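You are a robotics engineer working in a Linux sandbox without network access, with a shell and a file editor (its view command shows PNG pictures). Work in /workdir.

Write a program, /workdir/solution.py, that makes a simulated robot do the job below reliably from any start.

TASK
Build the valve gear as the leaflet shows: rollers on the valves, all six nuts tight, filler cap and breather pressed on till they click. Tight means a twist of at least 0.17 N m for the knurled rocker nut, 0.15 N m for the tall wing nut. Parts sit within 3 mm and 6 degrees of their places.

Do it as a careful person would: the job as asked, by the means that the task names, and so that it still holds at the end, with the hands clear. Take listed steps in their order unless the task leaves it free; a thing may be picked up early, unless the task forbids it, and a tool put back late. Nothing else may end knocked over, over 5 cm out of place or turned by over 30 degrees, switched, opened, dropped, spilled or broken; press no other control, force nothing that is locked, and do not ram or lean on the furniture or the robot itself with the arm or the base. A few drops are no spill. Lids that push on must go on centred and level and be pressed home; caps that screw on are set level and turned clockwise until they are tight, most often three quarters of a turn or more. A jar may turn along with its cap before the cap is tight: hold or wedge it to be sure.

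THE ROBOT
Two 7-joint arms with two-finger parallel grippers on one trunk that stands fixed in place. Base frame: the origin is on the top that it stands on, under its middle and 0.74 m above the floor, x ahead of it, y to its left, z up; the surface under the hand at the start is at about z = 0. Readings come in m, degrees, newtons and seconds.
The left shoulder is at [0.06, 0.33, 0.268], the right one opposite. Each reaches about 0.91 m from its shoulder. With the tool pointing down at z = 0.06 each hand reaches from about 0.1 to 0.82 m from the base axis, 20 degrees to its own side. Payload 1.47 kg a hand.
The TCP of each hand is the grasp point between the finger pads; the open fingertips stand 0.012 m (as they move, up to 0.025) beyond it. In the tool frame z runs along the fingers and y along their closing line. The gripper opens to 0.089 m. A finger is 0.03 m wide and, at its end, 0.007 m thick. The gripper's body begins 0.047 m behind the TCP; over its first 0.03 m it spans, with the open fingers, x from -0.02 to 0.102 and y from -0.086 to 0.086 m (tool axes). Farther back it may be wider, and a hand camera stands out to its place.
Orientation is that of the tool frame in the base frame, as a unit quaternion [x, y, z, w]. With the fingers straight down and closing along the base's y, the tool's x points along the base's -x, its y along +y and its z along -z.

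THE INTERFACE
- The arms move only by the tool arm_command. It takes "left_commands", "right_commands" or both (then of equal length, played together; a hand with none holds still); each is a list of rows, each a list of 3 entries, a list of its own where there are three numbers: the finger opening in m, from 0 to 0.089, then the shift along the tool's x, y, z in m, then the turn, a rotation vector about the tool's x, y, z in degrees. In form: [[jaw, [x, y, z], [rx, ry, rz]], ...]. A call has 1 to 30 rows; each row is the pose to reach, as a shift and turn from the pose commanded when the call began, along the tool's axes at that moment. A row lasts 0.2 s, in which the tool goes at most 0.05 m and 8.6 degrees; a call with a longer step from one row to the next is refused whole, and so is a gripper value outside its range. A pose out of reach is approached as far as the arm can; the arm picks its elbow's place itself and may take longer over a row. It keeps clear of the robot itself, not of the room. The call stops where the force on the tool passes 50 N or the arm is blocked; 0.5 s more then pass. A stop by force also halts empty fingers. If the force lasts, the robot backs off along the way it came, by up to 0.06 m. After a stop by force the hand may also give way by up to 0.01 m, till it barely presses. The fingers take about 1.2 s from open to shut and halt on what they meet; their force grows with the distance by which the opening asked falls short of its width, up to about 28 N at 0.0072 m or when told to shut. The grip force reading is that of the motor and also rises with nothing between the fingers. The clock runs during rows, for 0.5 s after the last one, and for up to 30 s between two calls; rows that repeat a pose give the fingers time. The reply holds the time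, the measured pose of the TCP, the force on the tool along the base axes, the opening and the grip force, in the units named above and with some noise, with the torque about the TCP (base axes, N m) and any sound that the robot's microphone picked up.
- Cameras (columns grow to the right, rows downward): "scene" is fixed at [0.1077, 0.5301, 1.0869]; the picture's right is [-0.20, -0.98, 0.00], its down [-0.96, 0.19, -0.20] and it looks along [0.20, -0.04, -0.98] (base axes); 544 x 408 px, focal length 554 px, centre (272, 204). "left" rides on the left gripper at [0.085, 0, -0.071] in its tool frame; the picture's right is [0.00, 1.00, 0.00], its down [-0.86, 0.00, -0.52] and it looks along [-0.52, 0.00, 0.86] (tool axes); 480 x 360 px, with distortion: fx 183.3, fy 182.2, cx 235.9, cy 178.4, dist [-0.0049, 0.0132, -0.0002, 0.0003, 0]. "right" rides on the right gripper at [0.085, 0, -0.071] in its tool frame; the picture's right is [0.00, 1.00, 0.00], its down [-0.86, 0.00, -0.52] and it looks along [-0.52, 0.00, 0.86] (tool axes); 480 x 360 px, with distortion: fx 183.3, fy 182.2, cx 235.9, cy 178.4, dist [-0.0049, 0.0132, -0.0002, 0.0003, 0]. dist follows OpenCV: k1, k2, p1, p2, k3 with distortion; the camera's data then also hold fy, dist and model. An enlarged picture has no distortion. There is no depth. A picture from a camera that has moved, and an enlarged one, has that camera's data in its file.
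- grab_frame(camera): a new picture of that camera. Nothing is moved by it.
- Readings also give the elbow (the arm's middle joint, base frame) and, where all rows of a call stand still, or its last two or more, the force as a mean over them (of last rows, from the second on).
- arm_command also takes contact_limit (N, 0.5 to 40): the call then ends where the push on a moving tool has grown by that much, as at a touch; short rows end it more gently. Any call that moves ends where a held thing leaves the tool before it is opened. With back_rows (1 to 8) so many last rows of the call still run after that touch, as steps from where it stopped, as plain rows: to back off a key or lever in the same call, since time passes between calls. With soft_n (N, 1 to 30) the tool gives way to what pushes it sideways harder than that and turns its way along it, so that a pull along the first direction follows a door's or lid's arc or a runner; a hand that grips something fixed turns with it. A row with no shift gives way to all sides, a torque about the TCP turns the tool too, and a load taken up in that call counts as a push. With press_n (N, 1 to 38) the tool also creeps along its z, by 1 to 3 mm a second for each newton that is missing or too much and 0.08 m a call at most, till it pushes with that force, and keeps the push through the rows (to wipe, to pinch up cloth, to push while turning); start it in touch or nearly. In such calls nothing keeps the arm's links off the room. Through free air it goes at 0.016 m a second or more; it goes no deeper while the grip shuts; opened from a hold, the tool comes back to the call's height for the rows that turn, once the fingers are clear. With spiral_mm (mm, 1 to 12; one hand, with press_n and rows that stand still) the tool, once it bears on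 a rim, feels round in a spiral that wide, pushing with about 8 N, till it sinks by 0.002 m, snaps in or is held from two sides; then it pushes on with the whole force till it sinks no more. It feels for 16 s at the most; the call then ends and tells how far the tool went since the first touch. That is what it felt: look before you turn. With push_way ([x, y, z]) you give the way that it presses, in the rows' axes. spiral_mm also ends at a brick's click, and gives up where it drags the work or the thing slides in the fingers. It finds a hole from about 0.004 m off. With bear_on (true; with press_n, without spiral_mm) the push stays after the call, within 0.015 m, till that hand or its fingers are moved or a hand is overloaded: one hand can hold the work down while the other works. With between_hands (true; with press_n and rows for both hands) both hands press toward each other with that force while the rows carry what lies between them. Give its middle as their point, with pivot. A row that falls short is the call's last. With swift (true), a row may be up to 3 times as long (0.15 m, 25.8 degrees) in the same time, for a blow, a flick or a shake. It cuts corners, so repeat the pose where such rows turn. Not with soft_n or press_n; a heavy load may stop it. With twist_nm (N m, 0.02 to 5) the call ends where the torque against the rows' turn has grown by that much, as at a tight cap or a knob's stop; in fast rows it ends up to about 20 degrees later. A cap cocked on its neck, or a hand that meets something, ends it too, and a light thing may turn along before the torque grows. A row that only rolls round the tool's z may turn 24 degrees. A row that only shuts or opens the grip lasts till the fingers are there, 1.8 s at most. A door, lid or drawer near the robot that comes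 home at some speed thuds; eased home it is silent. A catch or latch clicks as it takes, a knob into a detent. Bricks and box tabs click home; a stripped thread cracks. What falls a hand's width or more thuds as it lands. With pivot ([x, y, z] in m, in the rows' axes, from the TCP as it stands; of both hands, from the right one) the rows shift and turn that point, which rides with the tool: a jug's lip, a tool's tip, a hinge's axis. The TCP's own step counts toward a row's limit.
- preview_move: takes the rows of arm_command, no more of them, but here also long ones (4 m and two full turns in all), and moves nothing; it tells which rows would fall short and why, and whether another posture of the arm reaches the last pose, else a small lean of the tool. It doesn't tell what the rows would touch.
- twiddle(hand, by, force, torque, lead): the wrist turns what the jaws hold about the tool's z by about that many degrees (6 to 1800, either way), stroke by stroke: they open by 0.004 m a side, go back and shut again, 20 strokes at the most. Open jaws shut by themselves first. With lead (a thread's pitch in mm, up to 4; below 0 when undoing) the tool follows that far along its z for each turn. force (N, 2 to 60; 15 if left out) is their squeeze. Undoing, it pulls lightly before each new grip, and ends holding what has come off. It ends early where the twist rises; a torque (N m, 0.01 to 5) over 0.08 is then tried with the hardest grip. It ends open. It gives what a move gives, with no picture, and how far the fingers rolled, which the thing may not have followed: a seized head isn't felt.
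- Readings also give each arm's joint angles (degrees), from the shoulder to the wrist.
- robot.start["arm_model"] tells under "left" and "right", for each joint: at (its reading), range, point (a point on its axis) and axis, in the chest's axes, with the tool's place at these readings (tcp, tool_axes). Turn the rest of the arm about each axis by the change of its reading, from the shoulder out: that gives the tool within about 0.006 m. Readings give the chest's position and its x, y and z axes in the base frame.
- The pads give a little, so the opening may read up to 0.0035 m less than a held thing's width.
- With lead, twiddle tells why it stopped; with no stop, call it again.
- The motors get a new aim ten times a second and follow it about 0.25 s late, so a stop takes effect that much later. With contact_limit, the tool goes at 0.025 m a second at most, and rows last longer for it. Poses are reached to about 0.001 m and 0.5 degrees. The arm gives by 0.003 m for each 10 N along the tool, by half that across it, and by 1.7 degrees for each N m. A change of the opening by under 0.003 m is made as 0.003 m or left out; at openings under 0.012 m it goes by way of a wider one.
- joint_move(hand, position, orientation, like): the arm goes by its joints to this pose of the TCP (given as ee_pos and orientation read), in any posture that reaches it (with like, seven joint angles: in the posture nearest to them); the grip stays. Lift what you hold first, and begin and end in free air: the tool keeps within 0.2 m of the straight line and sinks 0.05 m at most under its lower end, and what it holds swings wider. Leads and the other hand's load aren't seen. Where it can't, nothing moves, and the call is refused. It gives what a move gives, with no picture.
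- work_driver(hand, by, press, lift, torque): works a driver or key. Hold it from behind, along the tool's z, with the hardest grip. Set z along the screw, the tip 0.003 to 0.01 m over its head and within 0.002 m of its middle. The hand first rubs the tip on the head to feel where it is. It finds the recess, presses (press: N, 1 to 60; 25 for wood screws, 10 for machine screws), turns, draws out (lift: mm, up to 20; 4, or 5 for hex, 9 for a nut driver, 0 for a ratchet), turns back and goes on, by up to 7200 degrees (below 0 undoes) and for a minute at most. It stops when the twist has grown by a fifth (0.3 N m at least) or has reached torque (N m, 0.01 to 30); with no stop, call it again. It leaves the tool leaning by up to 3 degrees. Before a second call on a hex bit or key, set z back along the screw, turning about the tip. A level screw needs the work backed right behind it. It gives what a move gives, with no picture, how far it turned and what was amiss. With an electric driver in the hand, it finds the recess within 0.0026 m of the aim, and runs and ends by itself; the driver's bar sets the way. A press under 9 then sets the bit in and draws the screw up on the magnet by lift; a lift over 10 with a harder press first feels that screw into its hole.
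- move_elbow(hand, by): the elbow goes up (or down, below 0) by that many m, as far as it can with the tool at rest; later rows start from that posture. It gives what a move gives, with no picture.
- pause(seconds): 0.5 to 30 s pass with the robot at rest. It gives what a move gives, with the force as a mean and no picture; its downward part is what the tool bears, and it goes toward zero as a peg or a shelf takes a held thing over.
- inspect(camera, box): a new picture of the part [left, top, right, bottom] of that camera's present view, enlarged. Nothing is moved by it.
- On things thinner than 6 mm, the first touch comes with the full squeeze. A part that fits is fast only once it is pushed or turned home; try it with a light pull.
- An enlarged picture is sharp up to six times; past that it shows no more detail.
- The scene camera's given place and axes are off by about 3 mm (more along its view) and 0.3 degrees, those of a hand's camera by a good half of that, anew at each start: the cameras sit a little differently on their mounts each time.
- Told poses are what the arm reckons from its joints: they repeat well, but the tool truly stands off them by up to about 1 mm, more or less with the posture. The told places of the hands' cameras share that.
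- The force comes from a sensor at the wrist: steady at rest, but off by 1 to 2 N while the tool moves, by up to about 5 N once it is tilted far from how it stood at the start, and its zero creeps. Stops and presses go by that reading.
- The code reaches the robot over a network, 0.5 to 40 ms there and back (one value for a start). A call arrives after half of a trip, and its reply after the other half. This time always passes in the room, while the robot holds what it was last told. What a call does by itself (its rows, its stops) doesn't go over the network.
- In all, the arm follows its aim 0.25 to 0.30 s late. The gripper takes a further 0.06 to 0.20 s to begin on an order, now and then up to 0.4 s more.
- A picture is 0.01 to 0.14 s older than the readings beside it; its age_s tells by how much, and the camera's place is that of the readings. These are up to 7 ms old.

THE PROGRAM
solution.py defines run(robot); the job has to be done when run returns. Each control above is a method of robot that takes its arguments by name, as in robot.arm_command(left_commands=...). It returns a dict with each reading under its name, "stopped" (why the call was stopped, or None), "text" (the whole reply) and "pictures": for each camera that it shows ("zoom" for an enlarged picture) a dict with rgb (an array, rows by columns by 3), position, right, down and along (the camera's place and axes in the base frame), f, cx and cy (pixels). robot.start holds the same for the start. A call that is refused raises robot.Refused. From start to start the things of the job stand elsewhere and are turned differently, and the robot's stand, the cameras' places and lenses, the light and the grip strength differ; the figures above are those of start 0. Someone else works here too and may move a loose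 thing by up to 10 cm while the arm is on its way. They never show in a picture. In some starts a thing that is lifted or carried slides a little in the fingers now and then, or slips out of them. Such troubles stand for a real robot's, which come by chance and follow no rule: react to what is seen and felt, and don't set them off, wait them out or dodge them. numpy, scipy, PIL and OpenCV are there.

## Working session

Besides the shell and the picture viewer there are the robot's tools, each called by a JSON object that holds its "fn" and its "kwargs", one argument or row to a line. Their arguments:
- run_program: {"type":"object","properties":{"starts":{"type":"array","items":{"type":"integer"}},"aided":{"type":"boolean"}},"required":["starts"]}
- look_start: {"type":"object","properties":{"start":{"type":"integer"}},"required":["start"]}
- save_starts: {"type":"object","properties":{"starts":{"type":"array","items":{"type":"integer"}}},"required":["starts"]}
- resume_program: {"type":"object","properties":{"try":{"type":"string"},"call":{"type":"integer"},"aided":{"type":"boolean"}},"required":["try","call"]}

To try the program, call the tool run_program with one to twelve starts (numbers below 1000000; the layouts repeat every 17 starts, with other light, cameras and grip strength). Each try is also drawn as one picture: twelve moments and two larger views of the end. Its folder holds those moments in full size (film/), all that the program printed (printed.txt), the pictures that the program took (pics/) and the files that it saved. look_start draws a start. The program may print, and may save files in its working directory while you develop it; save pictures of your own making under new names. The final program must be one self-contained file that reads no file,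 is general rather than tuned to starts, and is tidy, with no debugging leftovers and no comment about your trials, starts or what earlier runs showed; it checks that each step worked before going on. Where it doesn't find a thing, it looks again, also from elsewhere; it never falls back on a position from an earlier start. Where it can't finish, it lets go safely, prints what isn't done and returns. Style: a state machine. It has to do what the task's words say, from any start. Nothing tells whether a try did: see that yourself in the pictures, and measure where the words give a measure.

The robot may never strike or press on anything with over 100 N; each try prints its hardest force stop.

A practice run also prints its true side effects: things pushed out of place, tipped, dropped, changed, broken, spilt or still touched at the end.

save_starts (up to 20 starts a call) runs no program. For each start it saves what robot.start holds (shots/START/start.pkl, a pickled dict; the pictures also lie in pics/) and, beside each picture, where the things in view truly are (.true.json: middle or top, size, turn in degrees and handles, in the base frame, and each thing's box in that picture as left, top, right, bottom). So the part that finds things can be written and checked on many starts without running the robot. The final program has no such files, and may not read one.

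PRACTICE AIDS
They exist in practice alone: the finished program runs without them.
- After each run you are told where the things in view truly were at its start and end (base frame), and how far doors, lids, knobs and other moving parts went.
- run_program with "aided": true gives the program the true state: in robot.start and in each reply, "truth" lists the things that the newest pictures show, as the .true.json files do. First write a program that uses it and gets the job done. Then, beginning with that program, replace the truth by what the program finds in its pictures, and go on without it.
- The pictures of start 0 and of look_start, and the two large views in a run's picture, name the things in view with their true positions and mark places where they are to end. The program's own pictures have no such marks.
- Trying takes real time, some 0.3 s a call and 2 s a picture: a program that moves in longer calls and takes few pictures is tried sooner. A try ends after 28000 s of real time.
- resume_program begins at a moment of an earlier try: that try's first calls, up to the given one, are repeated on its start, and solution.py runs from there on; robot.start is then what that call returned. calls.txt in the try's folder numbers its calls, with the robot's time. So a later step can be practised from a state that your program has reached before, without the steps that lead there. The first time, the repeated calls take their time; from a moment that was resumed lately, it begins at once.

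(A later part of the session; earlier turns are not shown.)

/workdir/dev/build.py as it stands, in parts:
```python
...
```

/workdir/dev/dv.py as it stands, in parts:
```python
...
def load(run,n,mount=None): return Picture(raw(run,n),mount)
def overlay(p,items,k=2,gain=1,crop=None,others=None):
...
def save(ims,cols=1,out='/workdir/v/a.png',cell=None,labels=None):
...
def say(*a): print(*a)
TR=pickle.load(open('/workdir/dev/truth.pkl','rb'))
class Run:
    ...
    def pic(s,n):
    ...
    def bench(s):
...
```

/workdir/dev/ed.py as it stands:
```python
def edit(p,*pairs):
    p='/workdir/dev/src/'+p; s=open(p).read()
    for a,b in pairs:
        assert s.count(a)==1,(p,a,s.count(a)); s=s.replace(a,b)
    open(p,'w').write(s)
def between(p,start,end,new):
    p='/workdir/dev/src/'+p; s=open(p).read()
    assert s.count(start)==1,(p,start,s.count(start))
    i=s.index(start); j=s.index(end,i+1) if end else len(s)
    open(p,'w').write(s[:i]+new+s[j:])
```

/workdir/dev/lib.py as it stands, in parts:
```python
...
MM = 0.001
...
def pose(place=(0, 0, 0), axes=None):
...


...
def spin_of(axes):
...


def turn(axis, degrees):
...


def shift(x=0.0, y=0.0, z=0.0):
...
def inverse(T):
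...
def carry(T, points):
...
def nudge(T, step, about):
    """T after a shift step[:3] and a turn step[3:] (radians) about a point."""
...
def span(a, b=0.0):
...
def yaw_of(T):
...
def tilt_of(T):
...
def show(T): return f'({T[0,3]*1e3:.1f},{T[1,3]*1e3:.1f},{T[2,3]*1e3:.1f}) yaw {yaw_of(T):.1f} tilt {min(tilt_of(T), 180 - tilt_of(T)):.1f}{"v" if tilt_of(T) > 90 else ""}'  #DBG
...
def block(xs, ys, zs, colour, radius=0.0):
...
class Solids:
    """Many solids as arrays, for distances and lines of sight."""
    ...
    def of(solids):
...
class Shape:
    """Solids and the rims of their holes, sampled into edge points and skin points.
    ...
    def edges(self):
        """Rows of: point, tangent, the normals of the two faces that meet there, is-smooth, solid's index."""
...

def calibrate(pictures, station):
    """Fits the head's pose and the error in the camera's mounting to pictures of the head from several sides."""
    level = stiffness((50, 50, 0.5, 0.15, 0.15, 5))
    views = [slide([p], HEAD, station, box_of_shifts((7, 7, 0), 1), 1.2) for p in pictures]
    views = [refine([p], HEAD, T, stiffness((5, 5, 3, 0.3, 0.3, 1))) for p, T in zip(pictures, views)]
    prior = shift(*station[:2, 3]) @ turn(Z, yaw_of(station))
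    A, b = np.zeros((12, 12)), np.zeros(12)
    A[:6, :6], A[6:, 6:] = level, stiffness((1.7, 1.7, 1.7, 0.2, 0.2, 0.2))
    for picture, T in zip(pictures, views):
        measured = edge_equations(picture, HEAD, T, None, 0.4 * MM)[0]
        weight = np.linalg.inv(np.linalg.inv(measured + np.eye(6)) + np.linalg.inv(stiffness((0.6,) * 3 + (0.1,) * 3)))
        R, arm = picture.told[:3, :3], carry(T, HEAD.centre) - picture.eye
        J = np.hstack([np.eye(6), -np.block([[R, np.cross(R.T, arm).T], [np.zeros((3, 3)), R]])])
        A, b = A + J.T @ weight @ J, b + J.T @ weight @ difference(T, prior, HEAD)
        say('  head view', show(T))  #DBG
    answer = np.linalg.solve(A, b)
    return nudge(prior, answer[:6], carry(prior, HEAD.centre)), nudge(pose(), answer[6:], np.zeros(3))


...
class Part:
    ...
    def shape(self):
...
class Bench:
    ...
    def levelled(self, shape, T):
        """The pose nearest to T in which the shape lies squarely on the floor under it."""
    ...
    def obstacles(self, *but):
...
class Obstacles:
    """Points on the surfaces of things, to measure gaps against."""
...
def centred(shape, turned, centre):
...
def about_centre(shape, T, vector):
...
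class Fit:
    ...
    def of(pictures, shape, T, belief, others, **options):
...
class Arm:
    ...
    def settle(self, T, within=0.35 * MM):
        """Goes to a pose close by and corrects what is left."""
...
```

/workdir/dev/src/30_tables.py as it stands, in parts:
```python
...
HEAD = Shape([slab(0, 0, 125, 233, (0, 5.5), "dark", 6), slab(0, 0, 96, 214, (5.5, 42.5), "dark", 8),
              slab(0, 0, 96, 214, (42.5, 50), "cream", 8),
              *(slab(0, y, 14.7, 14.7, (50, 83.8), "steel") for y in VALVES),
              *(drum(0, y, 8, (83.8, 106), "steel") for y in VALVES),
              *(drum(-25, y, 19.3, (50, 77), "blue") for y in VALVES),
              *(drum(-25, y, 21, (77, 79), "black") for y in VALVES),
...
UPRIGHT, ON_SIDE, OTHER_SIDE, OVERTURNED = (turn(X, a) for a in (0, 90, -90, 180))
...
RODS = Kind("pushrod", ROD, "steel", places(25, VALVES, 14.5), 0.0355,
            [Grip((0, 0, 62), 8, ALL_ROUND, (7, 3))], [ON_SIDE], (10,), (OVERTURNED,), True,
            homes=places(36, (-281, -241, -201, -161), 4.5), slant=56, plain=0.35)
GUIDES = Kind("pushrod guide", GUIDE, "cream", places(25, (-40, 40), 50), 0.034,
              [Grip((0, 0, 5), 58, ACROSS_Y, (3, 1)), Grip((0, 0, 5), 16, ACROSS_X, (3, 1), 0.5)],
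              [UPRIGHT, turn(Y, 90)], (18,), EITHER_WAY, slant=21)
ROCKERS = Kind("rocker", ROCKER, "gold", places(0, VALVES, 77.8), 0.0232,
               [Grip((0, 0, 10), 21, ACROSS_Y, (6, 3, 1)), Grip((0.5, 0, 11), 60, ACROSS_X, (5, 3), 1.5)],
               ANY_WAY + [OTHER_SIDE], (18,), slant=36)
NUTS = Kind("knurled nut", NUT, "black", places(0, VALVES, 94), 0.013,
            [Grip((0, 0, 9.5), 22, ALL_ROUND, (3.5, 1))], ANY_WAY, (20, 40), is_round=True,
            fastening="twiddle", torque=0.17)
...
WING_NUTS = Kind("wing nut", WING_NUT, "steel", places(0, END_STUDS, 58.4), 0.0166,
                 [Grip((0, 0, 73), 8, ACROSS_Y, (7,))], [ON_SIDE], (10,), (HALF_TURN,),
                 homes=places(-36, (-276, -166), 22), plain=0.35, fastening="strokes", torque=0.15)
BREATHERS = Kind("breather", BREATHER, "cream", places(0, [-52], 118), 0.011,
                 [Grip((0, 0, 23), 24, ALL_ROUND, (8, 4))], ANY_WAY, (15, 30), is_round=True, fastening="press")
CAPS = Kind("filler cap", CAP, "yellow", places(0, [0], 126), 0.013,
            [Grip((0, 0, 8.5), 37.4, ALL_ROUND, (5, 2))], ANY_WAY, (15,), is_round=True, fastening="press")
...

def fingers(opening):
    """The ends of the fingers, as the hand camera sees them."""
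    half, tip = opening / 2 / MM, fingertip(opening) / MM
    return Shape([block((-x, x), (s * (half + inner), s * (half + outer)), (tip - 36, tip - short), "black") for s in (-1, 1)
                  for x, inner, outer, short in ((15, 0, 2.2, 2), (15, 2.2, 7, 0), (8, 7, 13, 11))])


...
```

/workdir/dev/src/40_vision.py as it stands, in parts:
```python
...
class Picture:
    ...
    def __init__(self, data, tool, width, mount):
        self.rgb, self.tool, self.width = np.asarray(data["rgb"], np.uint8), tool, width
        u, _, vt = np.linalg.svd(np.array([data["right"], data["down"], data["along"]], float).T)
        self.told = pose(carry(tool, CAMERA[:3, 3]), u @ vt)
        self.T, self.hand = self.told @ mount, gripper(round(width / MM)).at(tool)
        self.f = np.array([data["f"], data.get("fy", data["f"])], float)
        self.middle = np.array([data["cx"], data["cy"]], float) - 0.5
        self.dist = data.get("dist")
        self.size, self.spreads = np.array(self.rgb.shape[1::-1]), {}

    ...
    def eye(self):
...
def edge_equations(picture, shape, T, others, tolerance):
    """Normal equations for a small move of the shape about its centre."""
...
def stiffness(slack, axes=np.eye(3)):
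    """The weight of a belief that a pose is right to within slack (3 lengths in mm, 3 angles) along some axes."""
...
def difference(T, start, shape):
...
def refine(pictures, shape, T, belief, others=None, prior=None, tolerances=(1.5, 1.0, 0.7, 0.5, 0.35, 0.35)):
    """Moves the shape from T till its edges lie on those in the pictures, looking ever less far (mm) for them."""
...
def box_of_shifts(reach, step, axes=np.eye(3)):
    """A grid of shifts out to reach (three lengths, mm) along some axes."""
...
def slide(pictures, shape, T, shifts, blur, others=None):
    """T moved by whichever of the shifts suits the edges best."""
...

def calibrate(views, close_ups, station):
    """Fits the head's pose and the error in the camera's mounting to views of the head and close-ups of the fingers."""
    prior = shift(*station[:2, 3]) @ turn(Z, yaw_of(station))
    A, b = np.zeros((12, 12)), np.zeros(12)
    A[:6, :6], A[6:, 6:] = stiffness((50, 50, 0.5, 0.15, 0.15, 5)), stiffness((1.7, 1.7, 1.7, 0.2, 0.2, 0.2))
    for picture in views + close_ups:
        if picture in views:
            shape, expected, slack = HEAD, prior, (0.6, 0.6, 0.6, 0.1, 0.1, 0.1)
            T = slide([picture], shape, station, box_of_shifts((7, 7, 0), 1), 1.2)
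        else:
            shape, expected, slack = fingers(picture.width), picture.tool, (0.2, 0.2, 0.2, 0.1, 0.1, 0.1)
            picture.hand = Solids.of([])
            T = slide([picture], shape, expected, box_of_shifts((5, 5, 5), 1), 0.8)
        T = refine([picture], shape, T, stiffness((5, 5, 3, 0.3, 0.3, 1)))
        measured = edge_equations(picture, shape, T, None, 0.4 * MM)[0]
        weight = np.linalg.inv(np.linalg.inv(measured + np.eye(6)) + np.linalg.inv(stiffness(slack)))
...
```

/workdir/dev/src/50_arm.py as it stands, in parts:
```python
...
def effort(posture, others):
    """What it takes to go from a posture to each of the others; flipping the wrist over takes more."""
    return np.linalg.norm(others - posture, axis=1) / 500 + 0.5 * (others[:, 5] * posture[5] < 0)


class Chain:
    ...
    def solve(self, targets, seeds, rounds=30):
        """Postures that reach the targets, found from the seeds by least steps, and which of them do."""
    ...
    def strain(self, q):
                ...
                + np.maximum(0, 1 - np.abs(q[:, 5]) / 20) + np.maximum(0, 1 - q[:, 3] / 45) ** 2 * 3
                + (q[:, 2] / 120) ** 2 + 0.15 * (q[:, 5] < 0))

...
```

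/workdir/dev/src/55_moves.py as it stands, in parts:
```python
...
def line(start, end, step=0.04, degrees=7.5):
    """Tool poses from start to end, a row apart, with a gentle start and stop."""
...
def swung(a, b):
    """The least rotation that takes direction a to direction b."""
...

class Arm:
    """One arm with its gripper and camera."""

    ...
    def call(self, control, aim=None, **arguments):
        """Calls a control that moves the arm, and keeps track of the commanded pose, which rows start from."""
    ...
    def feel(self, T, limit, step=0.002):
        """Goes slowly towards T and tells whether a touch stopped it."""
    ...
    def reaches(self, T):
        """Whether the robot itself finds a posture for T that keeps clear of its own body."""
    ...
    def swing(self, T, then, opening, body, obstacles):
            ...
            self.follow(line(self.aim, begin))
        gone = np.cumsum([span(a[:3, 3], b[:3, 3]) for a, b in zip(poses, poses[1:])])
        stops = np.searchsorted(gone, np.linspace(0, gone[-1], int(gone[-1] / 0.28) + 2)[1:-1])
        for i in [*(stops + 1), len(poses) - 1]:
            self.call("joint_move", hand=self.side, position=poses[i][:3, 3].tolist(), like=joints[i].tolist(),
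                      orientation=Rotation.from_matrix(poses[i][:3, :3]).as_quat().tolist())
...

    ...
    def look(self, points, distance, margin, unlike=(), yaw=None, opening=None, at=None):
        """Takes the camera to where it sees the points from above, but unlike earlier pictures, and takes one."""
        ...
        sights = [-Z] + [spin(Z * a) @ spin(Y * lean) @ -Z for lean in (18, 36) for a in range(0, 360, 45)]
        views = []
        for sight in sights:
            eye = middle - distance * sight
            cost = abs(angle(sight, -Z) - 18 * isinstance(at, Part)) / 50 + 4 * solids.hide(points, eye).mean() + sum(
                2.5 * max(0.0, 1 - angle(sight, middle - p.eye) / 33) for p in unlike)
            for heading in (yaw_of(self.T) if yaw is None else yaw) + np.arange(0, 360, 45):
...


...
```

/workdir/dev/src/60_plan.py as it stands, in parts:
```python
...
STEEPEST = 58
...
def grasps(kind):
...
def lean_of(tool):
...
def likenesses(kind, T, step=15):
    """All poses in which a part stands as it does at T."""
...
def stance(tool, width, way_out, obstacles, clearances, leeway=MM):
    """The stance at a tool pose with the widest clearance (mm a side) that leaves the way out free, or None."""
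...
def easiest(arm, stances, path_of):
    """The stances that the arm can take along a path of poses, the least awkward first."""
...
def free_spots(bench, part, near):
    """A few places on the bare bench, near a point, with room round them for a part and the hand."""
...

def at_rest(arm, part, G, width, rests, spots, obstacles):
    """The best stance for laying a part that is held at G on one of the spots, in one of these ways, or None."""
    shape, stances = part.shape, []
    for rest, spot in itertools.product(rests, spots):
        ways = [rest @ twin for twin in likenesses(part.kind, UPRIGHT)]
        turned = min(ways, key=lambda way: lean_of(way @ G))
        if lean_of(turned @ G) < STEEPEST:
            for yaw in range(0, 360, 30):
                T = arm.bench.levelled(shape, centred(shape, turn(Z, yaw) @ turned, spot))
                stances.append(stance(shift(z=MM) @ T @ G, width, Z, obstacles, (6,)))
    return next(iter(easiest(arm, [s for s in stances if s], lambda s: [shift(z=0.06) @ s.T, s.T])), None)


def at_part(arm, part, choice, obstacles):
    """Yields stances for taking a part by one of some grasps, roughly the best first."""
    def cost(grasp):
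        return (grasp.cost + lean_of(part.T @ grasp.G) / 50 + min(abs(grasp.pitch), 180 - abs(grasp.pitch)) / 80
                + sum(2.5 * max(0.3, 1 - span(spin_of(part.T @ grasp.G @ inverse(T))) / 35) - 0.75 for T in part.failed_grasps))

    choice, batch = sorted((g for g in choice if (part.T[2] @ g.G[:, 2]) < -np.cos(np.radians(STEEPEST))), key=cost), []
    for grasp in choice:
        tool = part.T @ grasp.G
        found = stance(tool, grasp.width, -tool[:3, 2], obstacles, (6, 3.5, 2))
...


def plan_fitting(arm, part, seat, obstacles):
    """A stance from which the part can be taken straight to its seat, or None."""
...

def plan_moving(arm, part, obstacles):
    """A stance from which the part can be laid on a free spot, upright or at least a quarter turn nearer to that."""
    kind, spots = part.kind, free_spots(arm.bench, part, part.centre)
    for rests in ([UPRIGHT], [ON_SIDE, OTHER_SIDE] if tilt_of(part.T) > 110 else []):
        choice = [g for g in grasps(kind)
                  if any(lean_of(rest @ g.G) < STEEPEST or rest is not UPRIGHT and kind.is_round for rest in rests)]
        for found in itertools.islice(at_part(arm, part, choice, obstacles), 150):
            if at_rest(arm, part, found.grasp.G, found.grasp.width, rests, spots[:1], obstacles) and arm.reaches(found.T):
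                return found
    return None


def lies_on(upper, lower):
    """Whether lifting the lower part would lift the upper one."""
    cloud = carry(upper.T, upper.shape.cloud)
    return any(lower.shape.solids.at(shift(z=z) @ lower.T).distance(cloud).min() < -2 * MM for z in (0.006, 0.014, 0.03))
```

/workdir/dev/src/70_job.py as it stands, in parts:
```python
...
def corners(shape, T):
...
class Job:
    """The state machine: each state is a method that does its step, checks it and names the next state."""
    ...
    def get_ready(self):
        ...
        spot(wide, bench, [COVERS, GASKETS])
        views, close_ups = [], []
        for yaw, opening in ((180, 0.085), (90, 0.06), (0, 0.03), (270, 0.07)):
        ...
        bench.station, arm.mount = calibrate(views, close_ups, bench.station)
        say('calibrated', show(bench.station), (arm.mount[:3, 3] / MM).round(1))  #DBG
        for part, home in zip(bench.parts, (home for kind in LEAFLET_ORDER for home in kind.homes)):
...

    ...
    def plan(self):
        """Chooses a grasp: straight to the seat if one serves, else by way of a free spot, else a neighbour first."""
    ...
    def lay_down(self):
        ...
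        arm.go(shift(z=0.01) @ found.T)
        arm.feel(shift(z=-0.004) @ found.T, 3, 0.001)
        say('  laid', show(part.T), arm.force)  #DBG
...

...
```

```bash
cd /workdir && cat > dev/t.py <<'EOF'
from dv import *
ims=[]
for run in ('017_start0','017_start10'):
  R=Run(run)
  for n in (12,15,19,22):
    p=R.pic(n); p.hand=Solids.of([]); sh=fingers(p.width)
    T = slide([p], sh, p.tool, box_of_shifts((5, 5, 5), 1), 0.8); T = refine([p], sh, T, stiffness((5, 5, 3, 0.3, 0.3, 1)))
    ims.append(overlay(p,[(sh,T)],1,1.6))
save(ims,4,cell=(400,300))
EOF
./py dev/t.py; grep -B3 -m2 'TROUBLE FIT joint' runs/017_start3/log.txt | cut -c1-200; grep -B2 -m3 'TROUBLE .* joint' runs/017_start10/log.txt | cut -c1-200; grep -B2 'TROUBLE' runs/017_start0/log.txt | head -32| grep -v cpu | cut -c1-200; grep joint_move runs/017_start3/trace.txt | tail -3 | cut -c1-220
```

```text
  hold 211 <(473.6,514.0,54.3) yaw 23.4 tilt 0.1 m152 e0.77 t0.58> [-0.2 -0.3  1. ] [ 0.  -0.1  0. ] <(470.3,513.6,59.4) yaw 23.3 tilt 5.5 m88 e0.53 t0.57> [ 3.1  0.6 -4.1] [-0.1 -5.5  0.1]
292 cpu33 FIT 16 pushrod guide
  swing (472.9,514.0,78.5) yaw -156.5 tilt 0.1v [-51.  41.  42.  95. 148. -56.  26.] -> (315.8,451.7,200.0) yaw 0.0 tilt 0.2v [-26. -37.  -0. 154.   0.  63. -26.] 31
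TROUBLE FIT joint_move was refused: it found no way there; nothing moved
296 cpu33 RECOVER 16 pushrod guide
298 cpu33 FIT 16 pushrod guide
  swing (595.9,634.6,374.5) yaw 128.4 tilt 59.6v [-51.   9.  36.  99. 122. -26. -24.] -> (315.8,451.7,200.0) yaw 0.0 tilt 0.2v [-26. -37.  -0. 154.   0.  63. -26.] 31
TROUBLE FIT joint_move was refused: it found no way there; nothing moved
220 cpu27 PICK 16 pushrod guide
  swing (54.0,511.7,101.2) yaw -47.8 tilt 27.9v [ -59.  -65.  -68.  168.  -34.   72. -125.] -> (136.7,465.4,200.0) yaw -166.7 tilt 0.1v [-107.  -38.   28.  151. -161.  -65.  -80.] 31
TROUBLE PICK joint_move was refused: it found no way there; nothing moved
--
227 cpu27 PICK 16 pushrod guide
  swing (216.9,640.2,300.7) yaw -162.1 tilt 53.9v [ -94.  -46.    9.  153. -130.  -28.  -88.] -> (136.7,465.4,200.0) yaw 13.3 tilt 0.1v [-107.  -38.   28.  151. -161.  -65.  100.] 31
TROUBLE PICK joint_move was refused: it found no way there; nothing moved
--
239 cpu28 FIT 16 pushrod guide
  swing (138.8,464.6,79.8) yaw -166.4 tilt 0.3v [-109.  -22.   37.  162. -158.  -37.  -78.] -> (315.4,452.0,200.0) yaw 0.2 tilt 0.3v [-25. -36.   0. 154.  -0.  63. -25.] 31
TROUBLE FIT joint_move was refused: it found no way there; nothing moved
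  swing (145.2,518.9,85.5) yaw 163.2 tilt 9.7v [-103.   -6.   19.  152. -160.  -37. -117.] -> (293.1,432.5,200.0) yaw 0.1 tilt 9.8v [-21. -34.   1. 151.  -3.  73. -20.] 31
TROUBLE FIT joint_move was refused: it found no way there; nothing moved
--
  swing (336.7,633.0,299.1) yaw -159.0 tilt 47.2v [ -88.  -27.   19.  137. -129.  -32.  -75.] -> (293.1,432.5,200.0) yaw 0.1 tilt 9.8v [-21. -34.   1. 151.  -3.  73. -20.] 31
TROUBLE FIT joint_move was refused: it found no way there; nothing moved
--
  swing (336.5,633.5,340.0) yaw -159.1 tilt 47.2v [ -92.  -28.   22.  130. -134.  -39.  -67.] -> (293.1,432.5,200.0) yaw 0.1 tilt 9.8v [-21. -34.   1. 151.  -3.  73. -20.] 31
TROUBLE FIT joint_move was refused: it found no way there; nothing moved
--
  plan seat (169.7,436.3,30.7) yaw -164.5 tilt 0.4v pitch 0 open 0.033 1.1
TROUBLE PICK no clear way leads there
--
  swing (224.4,471.9,172.2) yaw -103.6 tilt 15.8v [-125.  -35.   74.  136. -158.  -65.    8.] -> (169.7,436.7,200.0) yaw 15.5 tilt 0.4v [ -91.  -38.   27.  152. -161.  -65.  118.] 31
TROUBLE PICK joint_move was refused: it found no way there; nothing moved
--
  pre-grasp 270 <(168.3,436.6,1.9) yaw -164.3 tilt 0.4 m286 e0.73 t0.93> [-1.3  0.4  0.3]
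  gripped 0.0 [0.1 0.6 0.3] [-0.1  0.5 -0.2]
TROUBLE PICK the fingers did not close on the rocker
--
  pre-grasp 285 <(157.0,662.5,0.1) yaw -12.0 tilt 0.2 m198 e0.59 t0.92> [-2.1 -1.1  0.6]
  gripped 0.0211 [0.5 0.3 0.6] [ 0.3 -0.1 -0.1]
TROUBLE PICK the arm fell short by 0.001 m: stopped in row 2 (left hand): the held thing left the tool; the commanded pose is now the measured one
--
  swing (243.6,771.1,111.2) yaw -14.5 tilt 29.7v [ -53.   44.  -46.   98. -115.  -72.   40.] -> (343.2,788.1,200.0) yaw 92.4 tilt 34.9v [-65.  45.  -1.  58.  16. 109.  27.] 31
  pre-grasp 305 <(345.8,758.4,8.1) yaw -87.8 tilt 0.2 m65 e0.36 t0.76> [ 1.  -0.6  0.6]
TROUBLE PICK the rocker is no longer where it was
--
368.7 257 l n0 joint_move [-55.   4.  38. 120. 106. -23. -53.] (526.9,648.9,288.0) yaw 97.3 tilt 53.1v w0.058 F[-0.2, 0.0, -0.1] T[-0.01, -0.01, 0.04] q[-55, 4, 37, 119, 107, -23, -55] 
405.5 303 l n0 joint_move [-40.   6.  23. 111. 102. -21. -34.] (576.7,652.4,344.2) yaw 113.0 tilt 60.3v w0.058 F[0.0, 0.2, -0.5] T[0.01, -0.02, 0.04] q[-41, 6, 24, 112, 101, -21, -33] 
437.3 342 l n0 joint_move [-51.   2.  31. 119. 109. -22. -56.] (514.3,660.0,301.7) yaw 99.8 tilt 54.1v w0.058 F[0.1, 0.3, -0.3] T[-0.02, 0.0, 0.04] q[-51, 2, 31, 118, 111, -22, -58] 
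```

View /workdir/v/a.png

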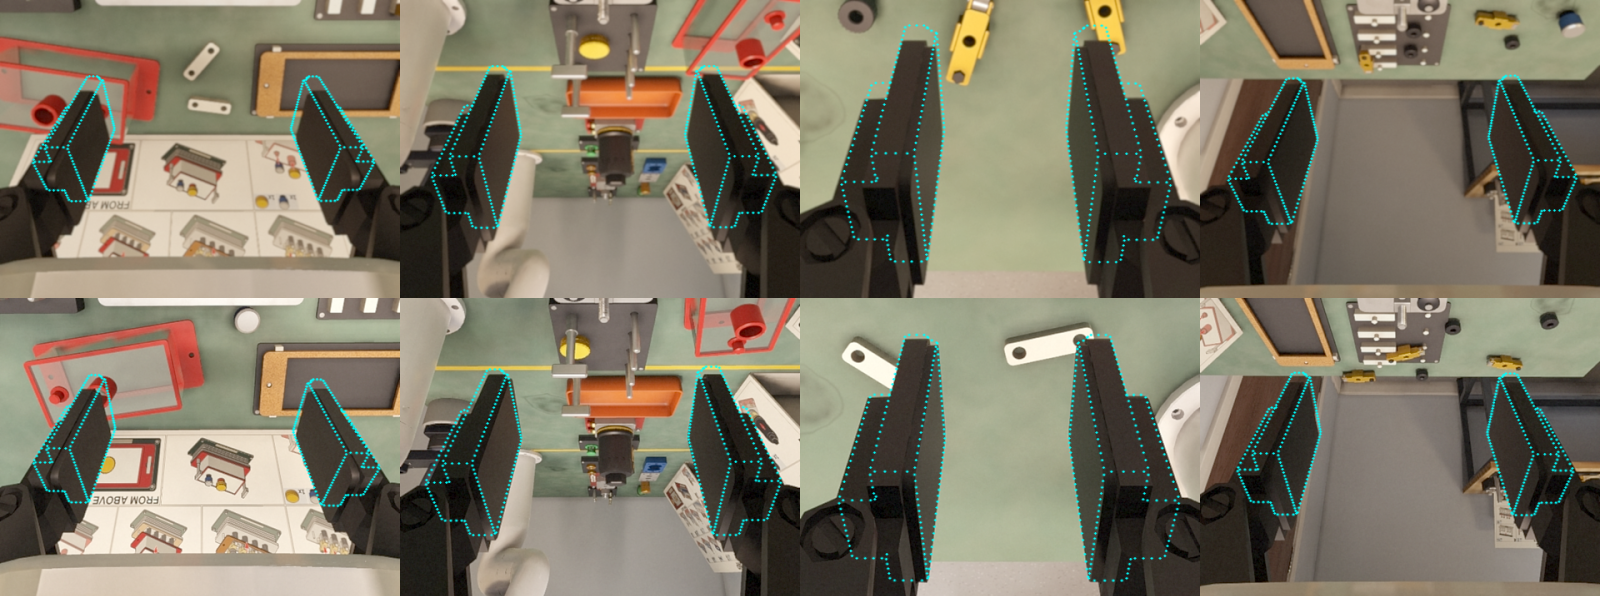

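```bash
cd /workdir && python3 - <<'EOF'
import sys; sys.path.insert(0,'/workdir/dev')
from ed import *
between('30_tables.py','    return Shape([block((-x, x)','\n\ndef strut','''    shape = Shape([block((-x, x), (s * (half + inner), s * (half + outer)), (tip - 20, tip - short), "black")
                   for x, inner, outer, short in ((15, 0, 2.2, 2), (15, 2.2, 7, 0), (8, 7, 13, 11)) for s in (-1, 1)],
                  step=1.0)
    shape.edges = shape.edges[shape.edges[:, 2] > (tip - 19) * MM]
    return shape
''')
EOF
cat > dev/t.py <<'EOF'
from dv import *
ims=[]
for run in ('017_start0','017_start3','017_start10'):
  R=Run(run); print(run,TR[R.start%17]['H'])
  H,m=calibrate([R.pic(n) for n in (11,14,18,21)],[R.pic(n) for n in (12,15,19,22)],R.H@shift(0.001,0.001)); print(show(H),(m[:3,3]*1e3).round(1),spin_of(m).round(2))
  H,m=calibrate([R.pic(n) for n in (11,14,18,21)],[],R.H@shift(0.001,0.001)); print(show(H),(m[:3,3]*1e3).round(1),spin_of(m).round(2))
EOF
./py dev/t.py | grep -v 'view.*yaw'
```

```text
017_start0 [0.29  0.492]
  view 12 (array([-3. ,  3.4,  2.3]), array([ 0.27, -0.  , -0.84]))
  view 15 (array([ 1. ,  0.6, -2. ]), array([-0.08, -0.01,  0.22]))
  view 19 (array([ 0.7,  0.3, -3.2]), array([ 0.11, -0.06,  0.06]))
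  view 22 (array([ 1.4,  0.3, -1.9]), array([ 0.18, -0.06,  0.37]))
(288.6,492.4,1.0) yaw -0.2 tilt 0.1 [-0.9 -1.   1.3] [-0.14  0.01  0.23]
(288.6,492.4,0.5) yaw -0.0 tilt 0.1 [-0.6 -0.6  2.4] [ 0.02 -0.   -0.02]
017_start3 [0.29  0.491]
  view 12 (array([-0. , -0.5,  2. ]), array([ 0.16, -0.03, -0.12]))
  view 15 (array([-0.5, -0.4,  2.2]), array([-0.05, -0.02,  0.3 ]))
  view 19 (array([-0.3, -0.1,  0.7]), array([ 0.02, -0.08, -0.06]))
  view 22 (array([ 0.1, -0.1,  2.4]), array([ 0.18, -0.06,  0.33]))
(290.3,492.1,0.6) yaw 0.0 tilt 0.0 [ 0.2  0.7 -1.7] [-0.03  0.04 -0.04]
(290.3,492.1,0.0) yaw -0.0 tilt 0.0 [ 0.2  0.1 -1. ] [-0.03  0.   -0.01]
017_start10 [0.29  0.492]
  view 12 (array([-3.2,  3.5,  2. ]), array([-0.01, -0.  , -0.15]))
  view 15 (array([ 1. ,  1.2, -1.7]), array([-0.  , -0.01, -0.05]))
  view 19 (array([ 0.6,  1.2, -3. ]), array([ 0.1 , -0.03, -0.09]))
  view 22 (array([ 0.9,  1.5, -1. ]), array([ 0.15, -0.05,  0.08]))
(289.6,491.8,0.4) yaw 0.1 tilt 0.0 [-1.8 -0.9  0.8] [-0.16  0.04  0.1 ]
(289.6,491.8,0.2) yaw 0.2 tilt 0.0 [-1.1 -0.6  1.4] [-0.07 -0.03 -0.  ]
```

```bash
cd /workdir && python3 - <<'EOF'
import sys; sys.path.insert(0,'/workdir/dev')
from ed import *
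between('30_tables.py','def fingers(','def strut','')
between('40_vision.py','def calibrate(',None,'''def calibrate(pictures, station):
    """Fits the head's pose and the error in the camera's mounting to pictures of the head from several sides."""
    prior = shift(*station[:2, 3]) @ turn(Z, yaw_of(station))
    A, b = np.zeros((12, 12)), np.zeros(12)
    A[:6, :6], A[6:, 6:] = stiffness((50, 50, 0.5, 0.15, 0.15, 5)), stiffness((1.7, 1.7, 1.7, 0.2, 0.2, 0.2))
    for picture in pictures:
        T = slide([picture], HEAD, station, box_of_shifts((7, 7, 0), 1), 1.2)
        T = refine([picture], HEAD, T, stiffness((5, 5, 3, 0.3, 0.3, 1)))
        measured = edge_equations(picture, HEAD, T, None, 0.4 * MM)[0]
        weight = np.linalg.inv(np.linalg.inv(measured + np.eye(6)) + np.linalg.inv(stiffness((0.6,) * 3 + (0.1,) * 3)))
        R, arm = picture.told[:3, :3], carry(T, HEAD.centre) - picture.eye
        J = np.hstack([np.eye(6), -np.block([[R, np.cross(R.T, arm).T], [np.zeros((3, 3)), R]])])
        A, b = A + J.T @ weight @ J, b + J.T @ weight @ difference(T, prior, HEAD)
        say('  head view', picture.name, show(T))  #DBG
    answer = np.linalg.solve(A, b)
    return nudge(prior, answer[:6], carry(prior, HEAD.centre)), nudge(pose(), answer[6:], np.zeros(3))
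''')
between('70_job.py','        views, close_ups = [], []','        say(\'calibrated','''        views = []
        for yaw in (180, 90, 0, 270):
            views.append(arm.look(corners(HEAD, bench.station), 0.27, 0.0, views[-1:], yaw, at=HEAD))
        bench.station, arm.mount = calibrate(views, bench.station)
''')
edit('40_vision.py',("self.rgb, self.tool, self.width = np.asarray(data[\"rgb\"], np.uint8), tool, width","self.rgb = np.asarray(data[\"rgb\"], np.uint8)"))
between('55_moves.py','        gone = np.cumsum(','            self.call("joint_move"','''        for i in stops_on(joints, poses):
''')
edit('55_moves.py',('class Arm:','''def stops_on(joints, poses):
    """Where to stop on a way through postures so that no leg strays far from a straight line.
    There is no stop where the wrist is nearly stretched, as the posture is ambiguous there."""
    gone = np.cumsum([0] + [span(a[:3, 3], b[:3, 3]) for a, b in zip(poses, poses[1:])])
    allowed, stops = [i for i, q in enumerate(joints) if abs(q[5]) > 20 or i == len(joints) - 1], [0]
    while stops[-1] < len(joints) - 1:
        ahead = [i for i in allowed if i > stops[-1]]
        stops.append(max([i for i in ahead if gone[i] - gone[stops[-1]] < 0.3], default=ahead[0]))
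    return stops[1:]


class Arm:'''))
edit('50_arm.py',("+ 0.15 * (q[:, 5] < 0))","+ 0.5 * (q[:, 5] < 0))"),("+ 0.5 * (others[:, 5] * posture[5] < 0)","+ 0.4 * (others[:, 5] > 0) * 0 + 0.4 * (others[:, 5] < 0) * (posture[5] > 0)"))
edit('50_arm.py',("+ 0.4 * (others[:, 5] > 0) * 0 + 0.4","+ 0.4"))
between('60_plan.py','def at_rest(','def at_part(','''def at_rest(arm, part, G, width, rests, spots, obstacles):
    """The best stance for laying a part that is held at G on one of the spots, in one of these ways, or None.
    Where the hand cannot lean far enough, the part is let go a little askew and above the bench, to settle."""
    shape, stances = part.shape, []
    for rest, spot in itertools.product(rests, spots):
        turned = min((rest @ twin for twin in likenesses(part.kind, UPRIGHT)), key=lambda way: lean_of(way @ G))
        tool = turned @ G
        for askew, drop in ((0, 0), (0, 3), (12, 2), (0, 6), (24, 2), (12, 6), (24, 7)):
            eased = between(turned, swung(tool[:3, 2], -Z) @ turned, min(1.0, askew / (lean_of(tool) + 1e-6)))
            lowest = carry(eased, shape.cloud)[:, 2].min() - carry(eased, shape.centre)[2]
            T = centred(shape, eased, spot + ((drop + 1) * MM - lowest) * Z)
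            if lean_of(T @ G) < STEEPEST and stance(T @ G, width, Z, Obstacles([]), (6,)):
                for yaw in range(0, 360, 30):
                    found = stance(about_centre(shape, T, yaw * Z) @ G, width, Z, obstacles, (6,))
                    if found:
                        found.cost += askew / 12 + drop / 4
                        stances.append(found)
                break
    return next(iter(easiest(arm, stances, lambda s: [shift(z=0.06) @ s.T, s.T])), None)


''')
between('60_plan.py','def plan_moving(','def lies_on(','''def plan_moving(arm, part, obstacles):
    """A stance from which the part can be laid on a free spot, upright or at least a quarter turn nearer to that."""
    kind, spots = part.kind, free_spots(arm.bench, part, part.centre)[:1]
    for rests in ([UPRIGHT], [ON_SIDE, OTHER_SIDE] if tilt_of(part.T) > 110 else []):
        choice = [g for g in grasps(kind)
                  if any(lean_of(rest @ g.G) < STEEPEST + 24 or rest is not UPRIGHT and kind.is_round for rest in rests)]
        plans = []
        for found in itertools.islice(at_part(arm, part, choice, obstacles), 100):
            if plans and found.cost > plans[0][0]:
                break
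            laid = at_rest(arm, part, found.grasp.G, found.grasp.width, rests, spots, obstacles)
            if laid:
                plans = sorted(plans + [(found.cost + max(0.0, laid.cost - 1), found)], key=lambda plan: plan[0])
        for _, found in plans[:5]:
            if arm.reaches(found.T):
                return found
    return None


''')
edit('70_job.py',("arm.feel(shift(z=-0.004) @ found.T, 3, 0.001)","arm.feel(shift(z=-0.002) @ found.T, 3, 0.001)"))
EOF
cat > dev/t.py <<'EOF'
from dv import *
import os; os.chdir('/tmp')
class R: pass
r=R(); r.start=pickle.load(open('/workdir/shots/4/start.pkl','rb'))
r.preview_move=lambda **k: {'text':'ok'}
job=Job(r); arm=job.arm
job.bench.station=shift(*TR[0]['H'],0); b=job.bench
for kind,rest in ((ROCKERS,OVERTURNED),(ROCKERS,ON_SIDE),(NUTS,ON_SIDE),(NUTS,OVERTURNED),(BREATHERS,ON_SIDE),(BREATHERS,OVERTURNED),(CAPS,OVERTURNED),(CAPS,ON_SIDE),(GUIDES,turn(Y,90)),(RODS,ON_SIDE),(WING_NUTS,ON_SIDE)):
    part=Part(kind,b.levelled(kind.shape,shift(0.17,0.70,0.01)@turn(Z,20)@rest)); b.parts=[part]; t=time.time(); ob=b.obstacles(part)
    st=plan_fitting(arm,part,b.station@kind.seats[0],ob); how='seat'
    if not st: st=plan_moving(arm,part,ob); how='move'
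    print(kind.name,round(tilt_of(part.T)),how,st and (show(st.T),round(st.cost,1),st.grasp.pitch),round(time.time()-t,1),end=' ')
    if st and how=='move':
        for rests in ([UPRIGHT],[ON_SIDE,OTHER_SIDE]):
            l=at_rest(arm,part,st.grasp.G,st.grasp.width,rests,free_spots(b,part,part.centre),ob)
            if l: T=l.T@inverse(st.grasp.G); print('->',show(l.T),'part tilt',round(tilt_of(T)),'drop',round(carry(T,kind.shape.cloud)[:,2].min()*1e3),end=''); break
    print()
EOF
./py dev/t.py; python3 dev/build.py
```

```text
rocker 180 move ('(170.1,701.2,27.8) yaw 110.0 tilt 35.0v', np.float64(5.0), 145) 0.9 -> (124.0,640.3,28.4) yaw -150.0 tilt 31.0v part tilt 114 drop 8
rocker 90 move ('(176.3,684.1,27.0) yaw -70.0 tilt 20.0v', np.float64(4.2), 70) 0.6 -> (122.2,631.8,29.6) yaw 180.0 tilt 46.0v part tilt 24 drop 3
knurled nut 90 move ('(176.1,683.4,33.5) yaw -70.0 tilt 20.0v', np.float64(2.5), 70) 1.3 -> (166.4,692.0,31.1) yaw 180.0 tilt 46.0v part tilt 24 drop 3
knurled nut 180 move None 0.9 
breather 90 move ('(180.0,672.5,33.1) yaw 110.0 tilt 35.0v', np.float64(2.6), -55) 1.2 -> (112.0,752.0,37.8) yaw 180.0 tilt 43.0v part tilt 12 drop 3
breather 180 move None 0.9 
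filler cap 180 move None 1.1 
filler cap 90 move ('(176.7,681.7,34.4) yaw 110.0 tilt 35.0v', np.float64(1.6), -55) 1.7 -> (121.7,747.2,34.8) yaw -150.0 tilt 31.0v part tilt 24 drop 3
pushrod guide 90 move ('(181.2,704.1,27.0) yaw 20.0 tilt 20.0v', np.float64(2.4), 70) 0.4 -> (124.6,632.0,29.9) yaw 180.0 tilt 46.0v part tilt 24 drop 8
pushrod 90 move None 2.4 
wing nut 90 move None 0.0 
```

{"fn": "run_program", "kwargs": {
  "starts": [3,10],
  "aided": true
}}

```text
start 3: the program ran to its end; ended at 1055 s after 667 calls; force stops 0; side effects: none; picture: runs/018_start3/film.png
truly, at the start (base frame, m): pushrod middle [0.326, 0.33, 0.039], turned -90.0 degrees; rocker arm middle [0.281, 0.738, 0.017], turned -81.0 degrees; pushrod middle [0.326, 0.29, 0.039], turned -90.0 degrees; rocker arm middle [0.127, 0.668, 0.01], turned 58.0 degrees; pushrod middle [0.326, 0.25, 0.039], turned -90.0 degrees; rocker arm middle [0.343, 0.618, 0.013], turned -108.0 degrees; pushrod middle [0.326, 0.21, 0.039], turned -90.0 degrees; rocker arm middle [0.156, 0.764, 0.01], turned 42.0 degrees; pushrod guide middle [0.38, 0.499, 0.005], turned -157.0 degrees; pushrod guide middle [0.473, 0.514, 0.005], turned -66.0 degrees; cork gasket middle [0.45, 0.677, 0.014], turned -90.0 degrees; clear rocker cover middle [0.431, 0.335, 0.043], turned -82.0 degrees; knurled rocker nut middle [0.368, 0.549, 0.008], turned -126.0 degrees; knurled rocker nut middle [0.075, 0.567, 0.008], turned -60.0 degrees; knurled rocker nut middle [0.173, 0.511, 0.008], turned -45.0 degrees; knurled rocker nut middle [0.402, 0.815, 0.008], turned -80.0 degrees
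truly, at the end (base frame, m): pushrod middle [0.315, 0.553, 0.049], turned 36.0 degrees; rocker arm middle [0.291, 0.473, 0.088], turned -90.0 degrees; rocker arm middle [0.291, 0.513, 0.088], turned -90.0 degrees; rocker arm middle [0.343, 0.618, 0.013], turned -108.0 degrees; pushrod middle [0.315, 0.433, 0.049], turned 145.0 degrees; rocker arm middle [0.29, 0.433, 0.088], turned -90.0 degrees; pushrod guide middle [0.315, 0.533, 0.055], turned -90.0 degrees; pushrod guide middle [0.316, 0.452, 0.055], turned 90.0 degrees; cork gasket middle [0.45, 0.677, 0.014], turned -90.0 degrees; clear rocker cover middle [0.431, 0.335, 0.043], turned -82.0 degrees; knurled rocker nut middle [0.368, 0.549, 0.008], turned -126.0 degrees; knurled rocker nut middle [0.075, 0.567, 0.008], turned -60.0 degrees; knurled rocker nut middle [0.173, 0.511, 0.008], turned -45.0 degrees; knurled rocker nut middle [0.402, 0.815, 0.008], turned -80.0 degrees; tall wing nut middle [0.254, 0.325, 0.062], turned -90.0 degrees; tall wing nut middle [0.254, 0.215, 0.062], turned -90.0 degrees
Not done: rocker (1), knurled nut (4), gasket (1), cover (1), wing nut (2), breather (1), filler cap (1)

start 10: the program ran to its end; ended at 2266 s after 1060 calls; force stops 0; side effects: none; picture: runs/018_start10/film.png
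truly, at the start (base frame, m): pushrod middle [0.326, 0.331, 0.039], turned -90.0 degrees; rocker arm middle [0.369, 0.833, 0.01], turned 96.0 degrees; pushrod middle [0.326, 0.291, 0.039], turned -90.0 degrees; rocker arm middle [0.116, 0.781, 0.01], turned 77.0 degrees; pushrod middle [0.326, 0.251, 0.039], turned -90.0 degrees; rocker arm middle [0.284, 0.742, 0.016], turned -74.0 degrees; pushrod middle [0.326, 0.211, 0.039], turned -90.0 degrees; rocker arm middle [0.202, 0.581, 0.01], turned -23.0 degrees; pushrod guide middle [0.118, 0.574, 0.005], turned 54.0 degrees; pushrod guide middle [0.137, 0.465, 0.005], turned -77.0 degrees; cork gasket middle [0.45, 0.678, 0.014], turned -90.0 degrees; clear rocker cover middle [0.427, 0.385, 0.043], turned -81.0 degrees; knurled rocker nut middle [0.217, 0.682, 0.008], turned -91.0 degrees; knurled rocker nut middle [0.253, 0.826, 0.008], turned 104.0 degrees; knurled rocker nut middle [0.085, 0.668, 0.008], turned 124.0 degrees; knurled rocker nut middle [0.288, 0.629, 0.008], turned 83.0 degrees
truly, at the end (base frame, m): rocker arm middle [0.291, 0.433, 0.088], turned -90.0 degrees; rocker arm middle [0.29, 0.473, 0.088], turned -90.0 degrees; rocker arm middle [0.291, 0.553, 0.088], turned -90.0 degrees; pushrod middle [0.315, 0.433, 0.049], turned -135.0 degrees; rocker arm middle [0.291, 0.513, 0.088], turned -90.0 degrees; pushrod guide middle [0.315, 0.533, 0.055], turned 90.0 degrees; pushrod guide middle [0.315, 0.453, 0.055], turned -90.0 degrees; cork gasket middle [0.29, 0.492, 0.052], turned -90.0 degrees; clear rocker cover middle [0.29, 0.492, 0.097], turned -90.0 degrees; knurled rocker nut middle [0.29, 0.473, 0.101], turned 17.0 degrees; knurled rocker nut middle [0.29, 0.513, 0.101], turned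 -25.0 degrees; knurled rocker nut middle [0.29, 0.553, 0.101], turned 135.0 degrees; knurled rocker nut middle [0.29, 0.433, 0.101], turned 15.0 degrees; tall wing nut middle [0.29, 0.589, 0.098], turned -114.0 degrees; tall wing nut middle [0.29, 0.397, 0.098], turned -108.0 degrees; oil filler cap middle [0.254, 0.272, 0.03], turned 69.0 degrees
Not done: breather (1), filler cap (1)
```

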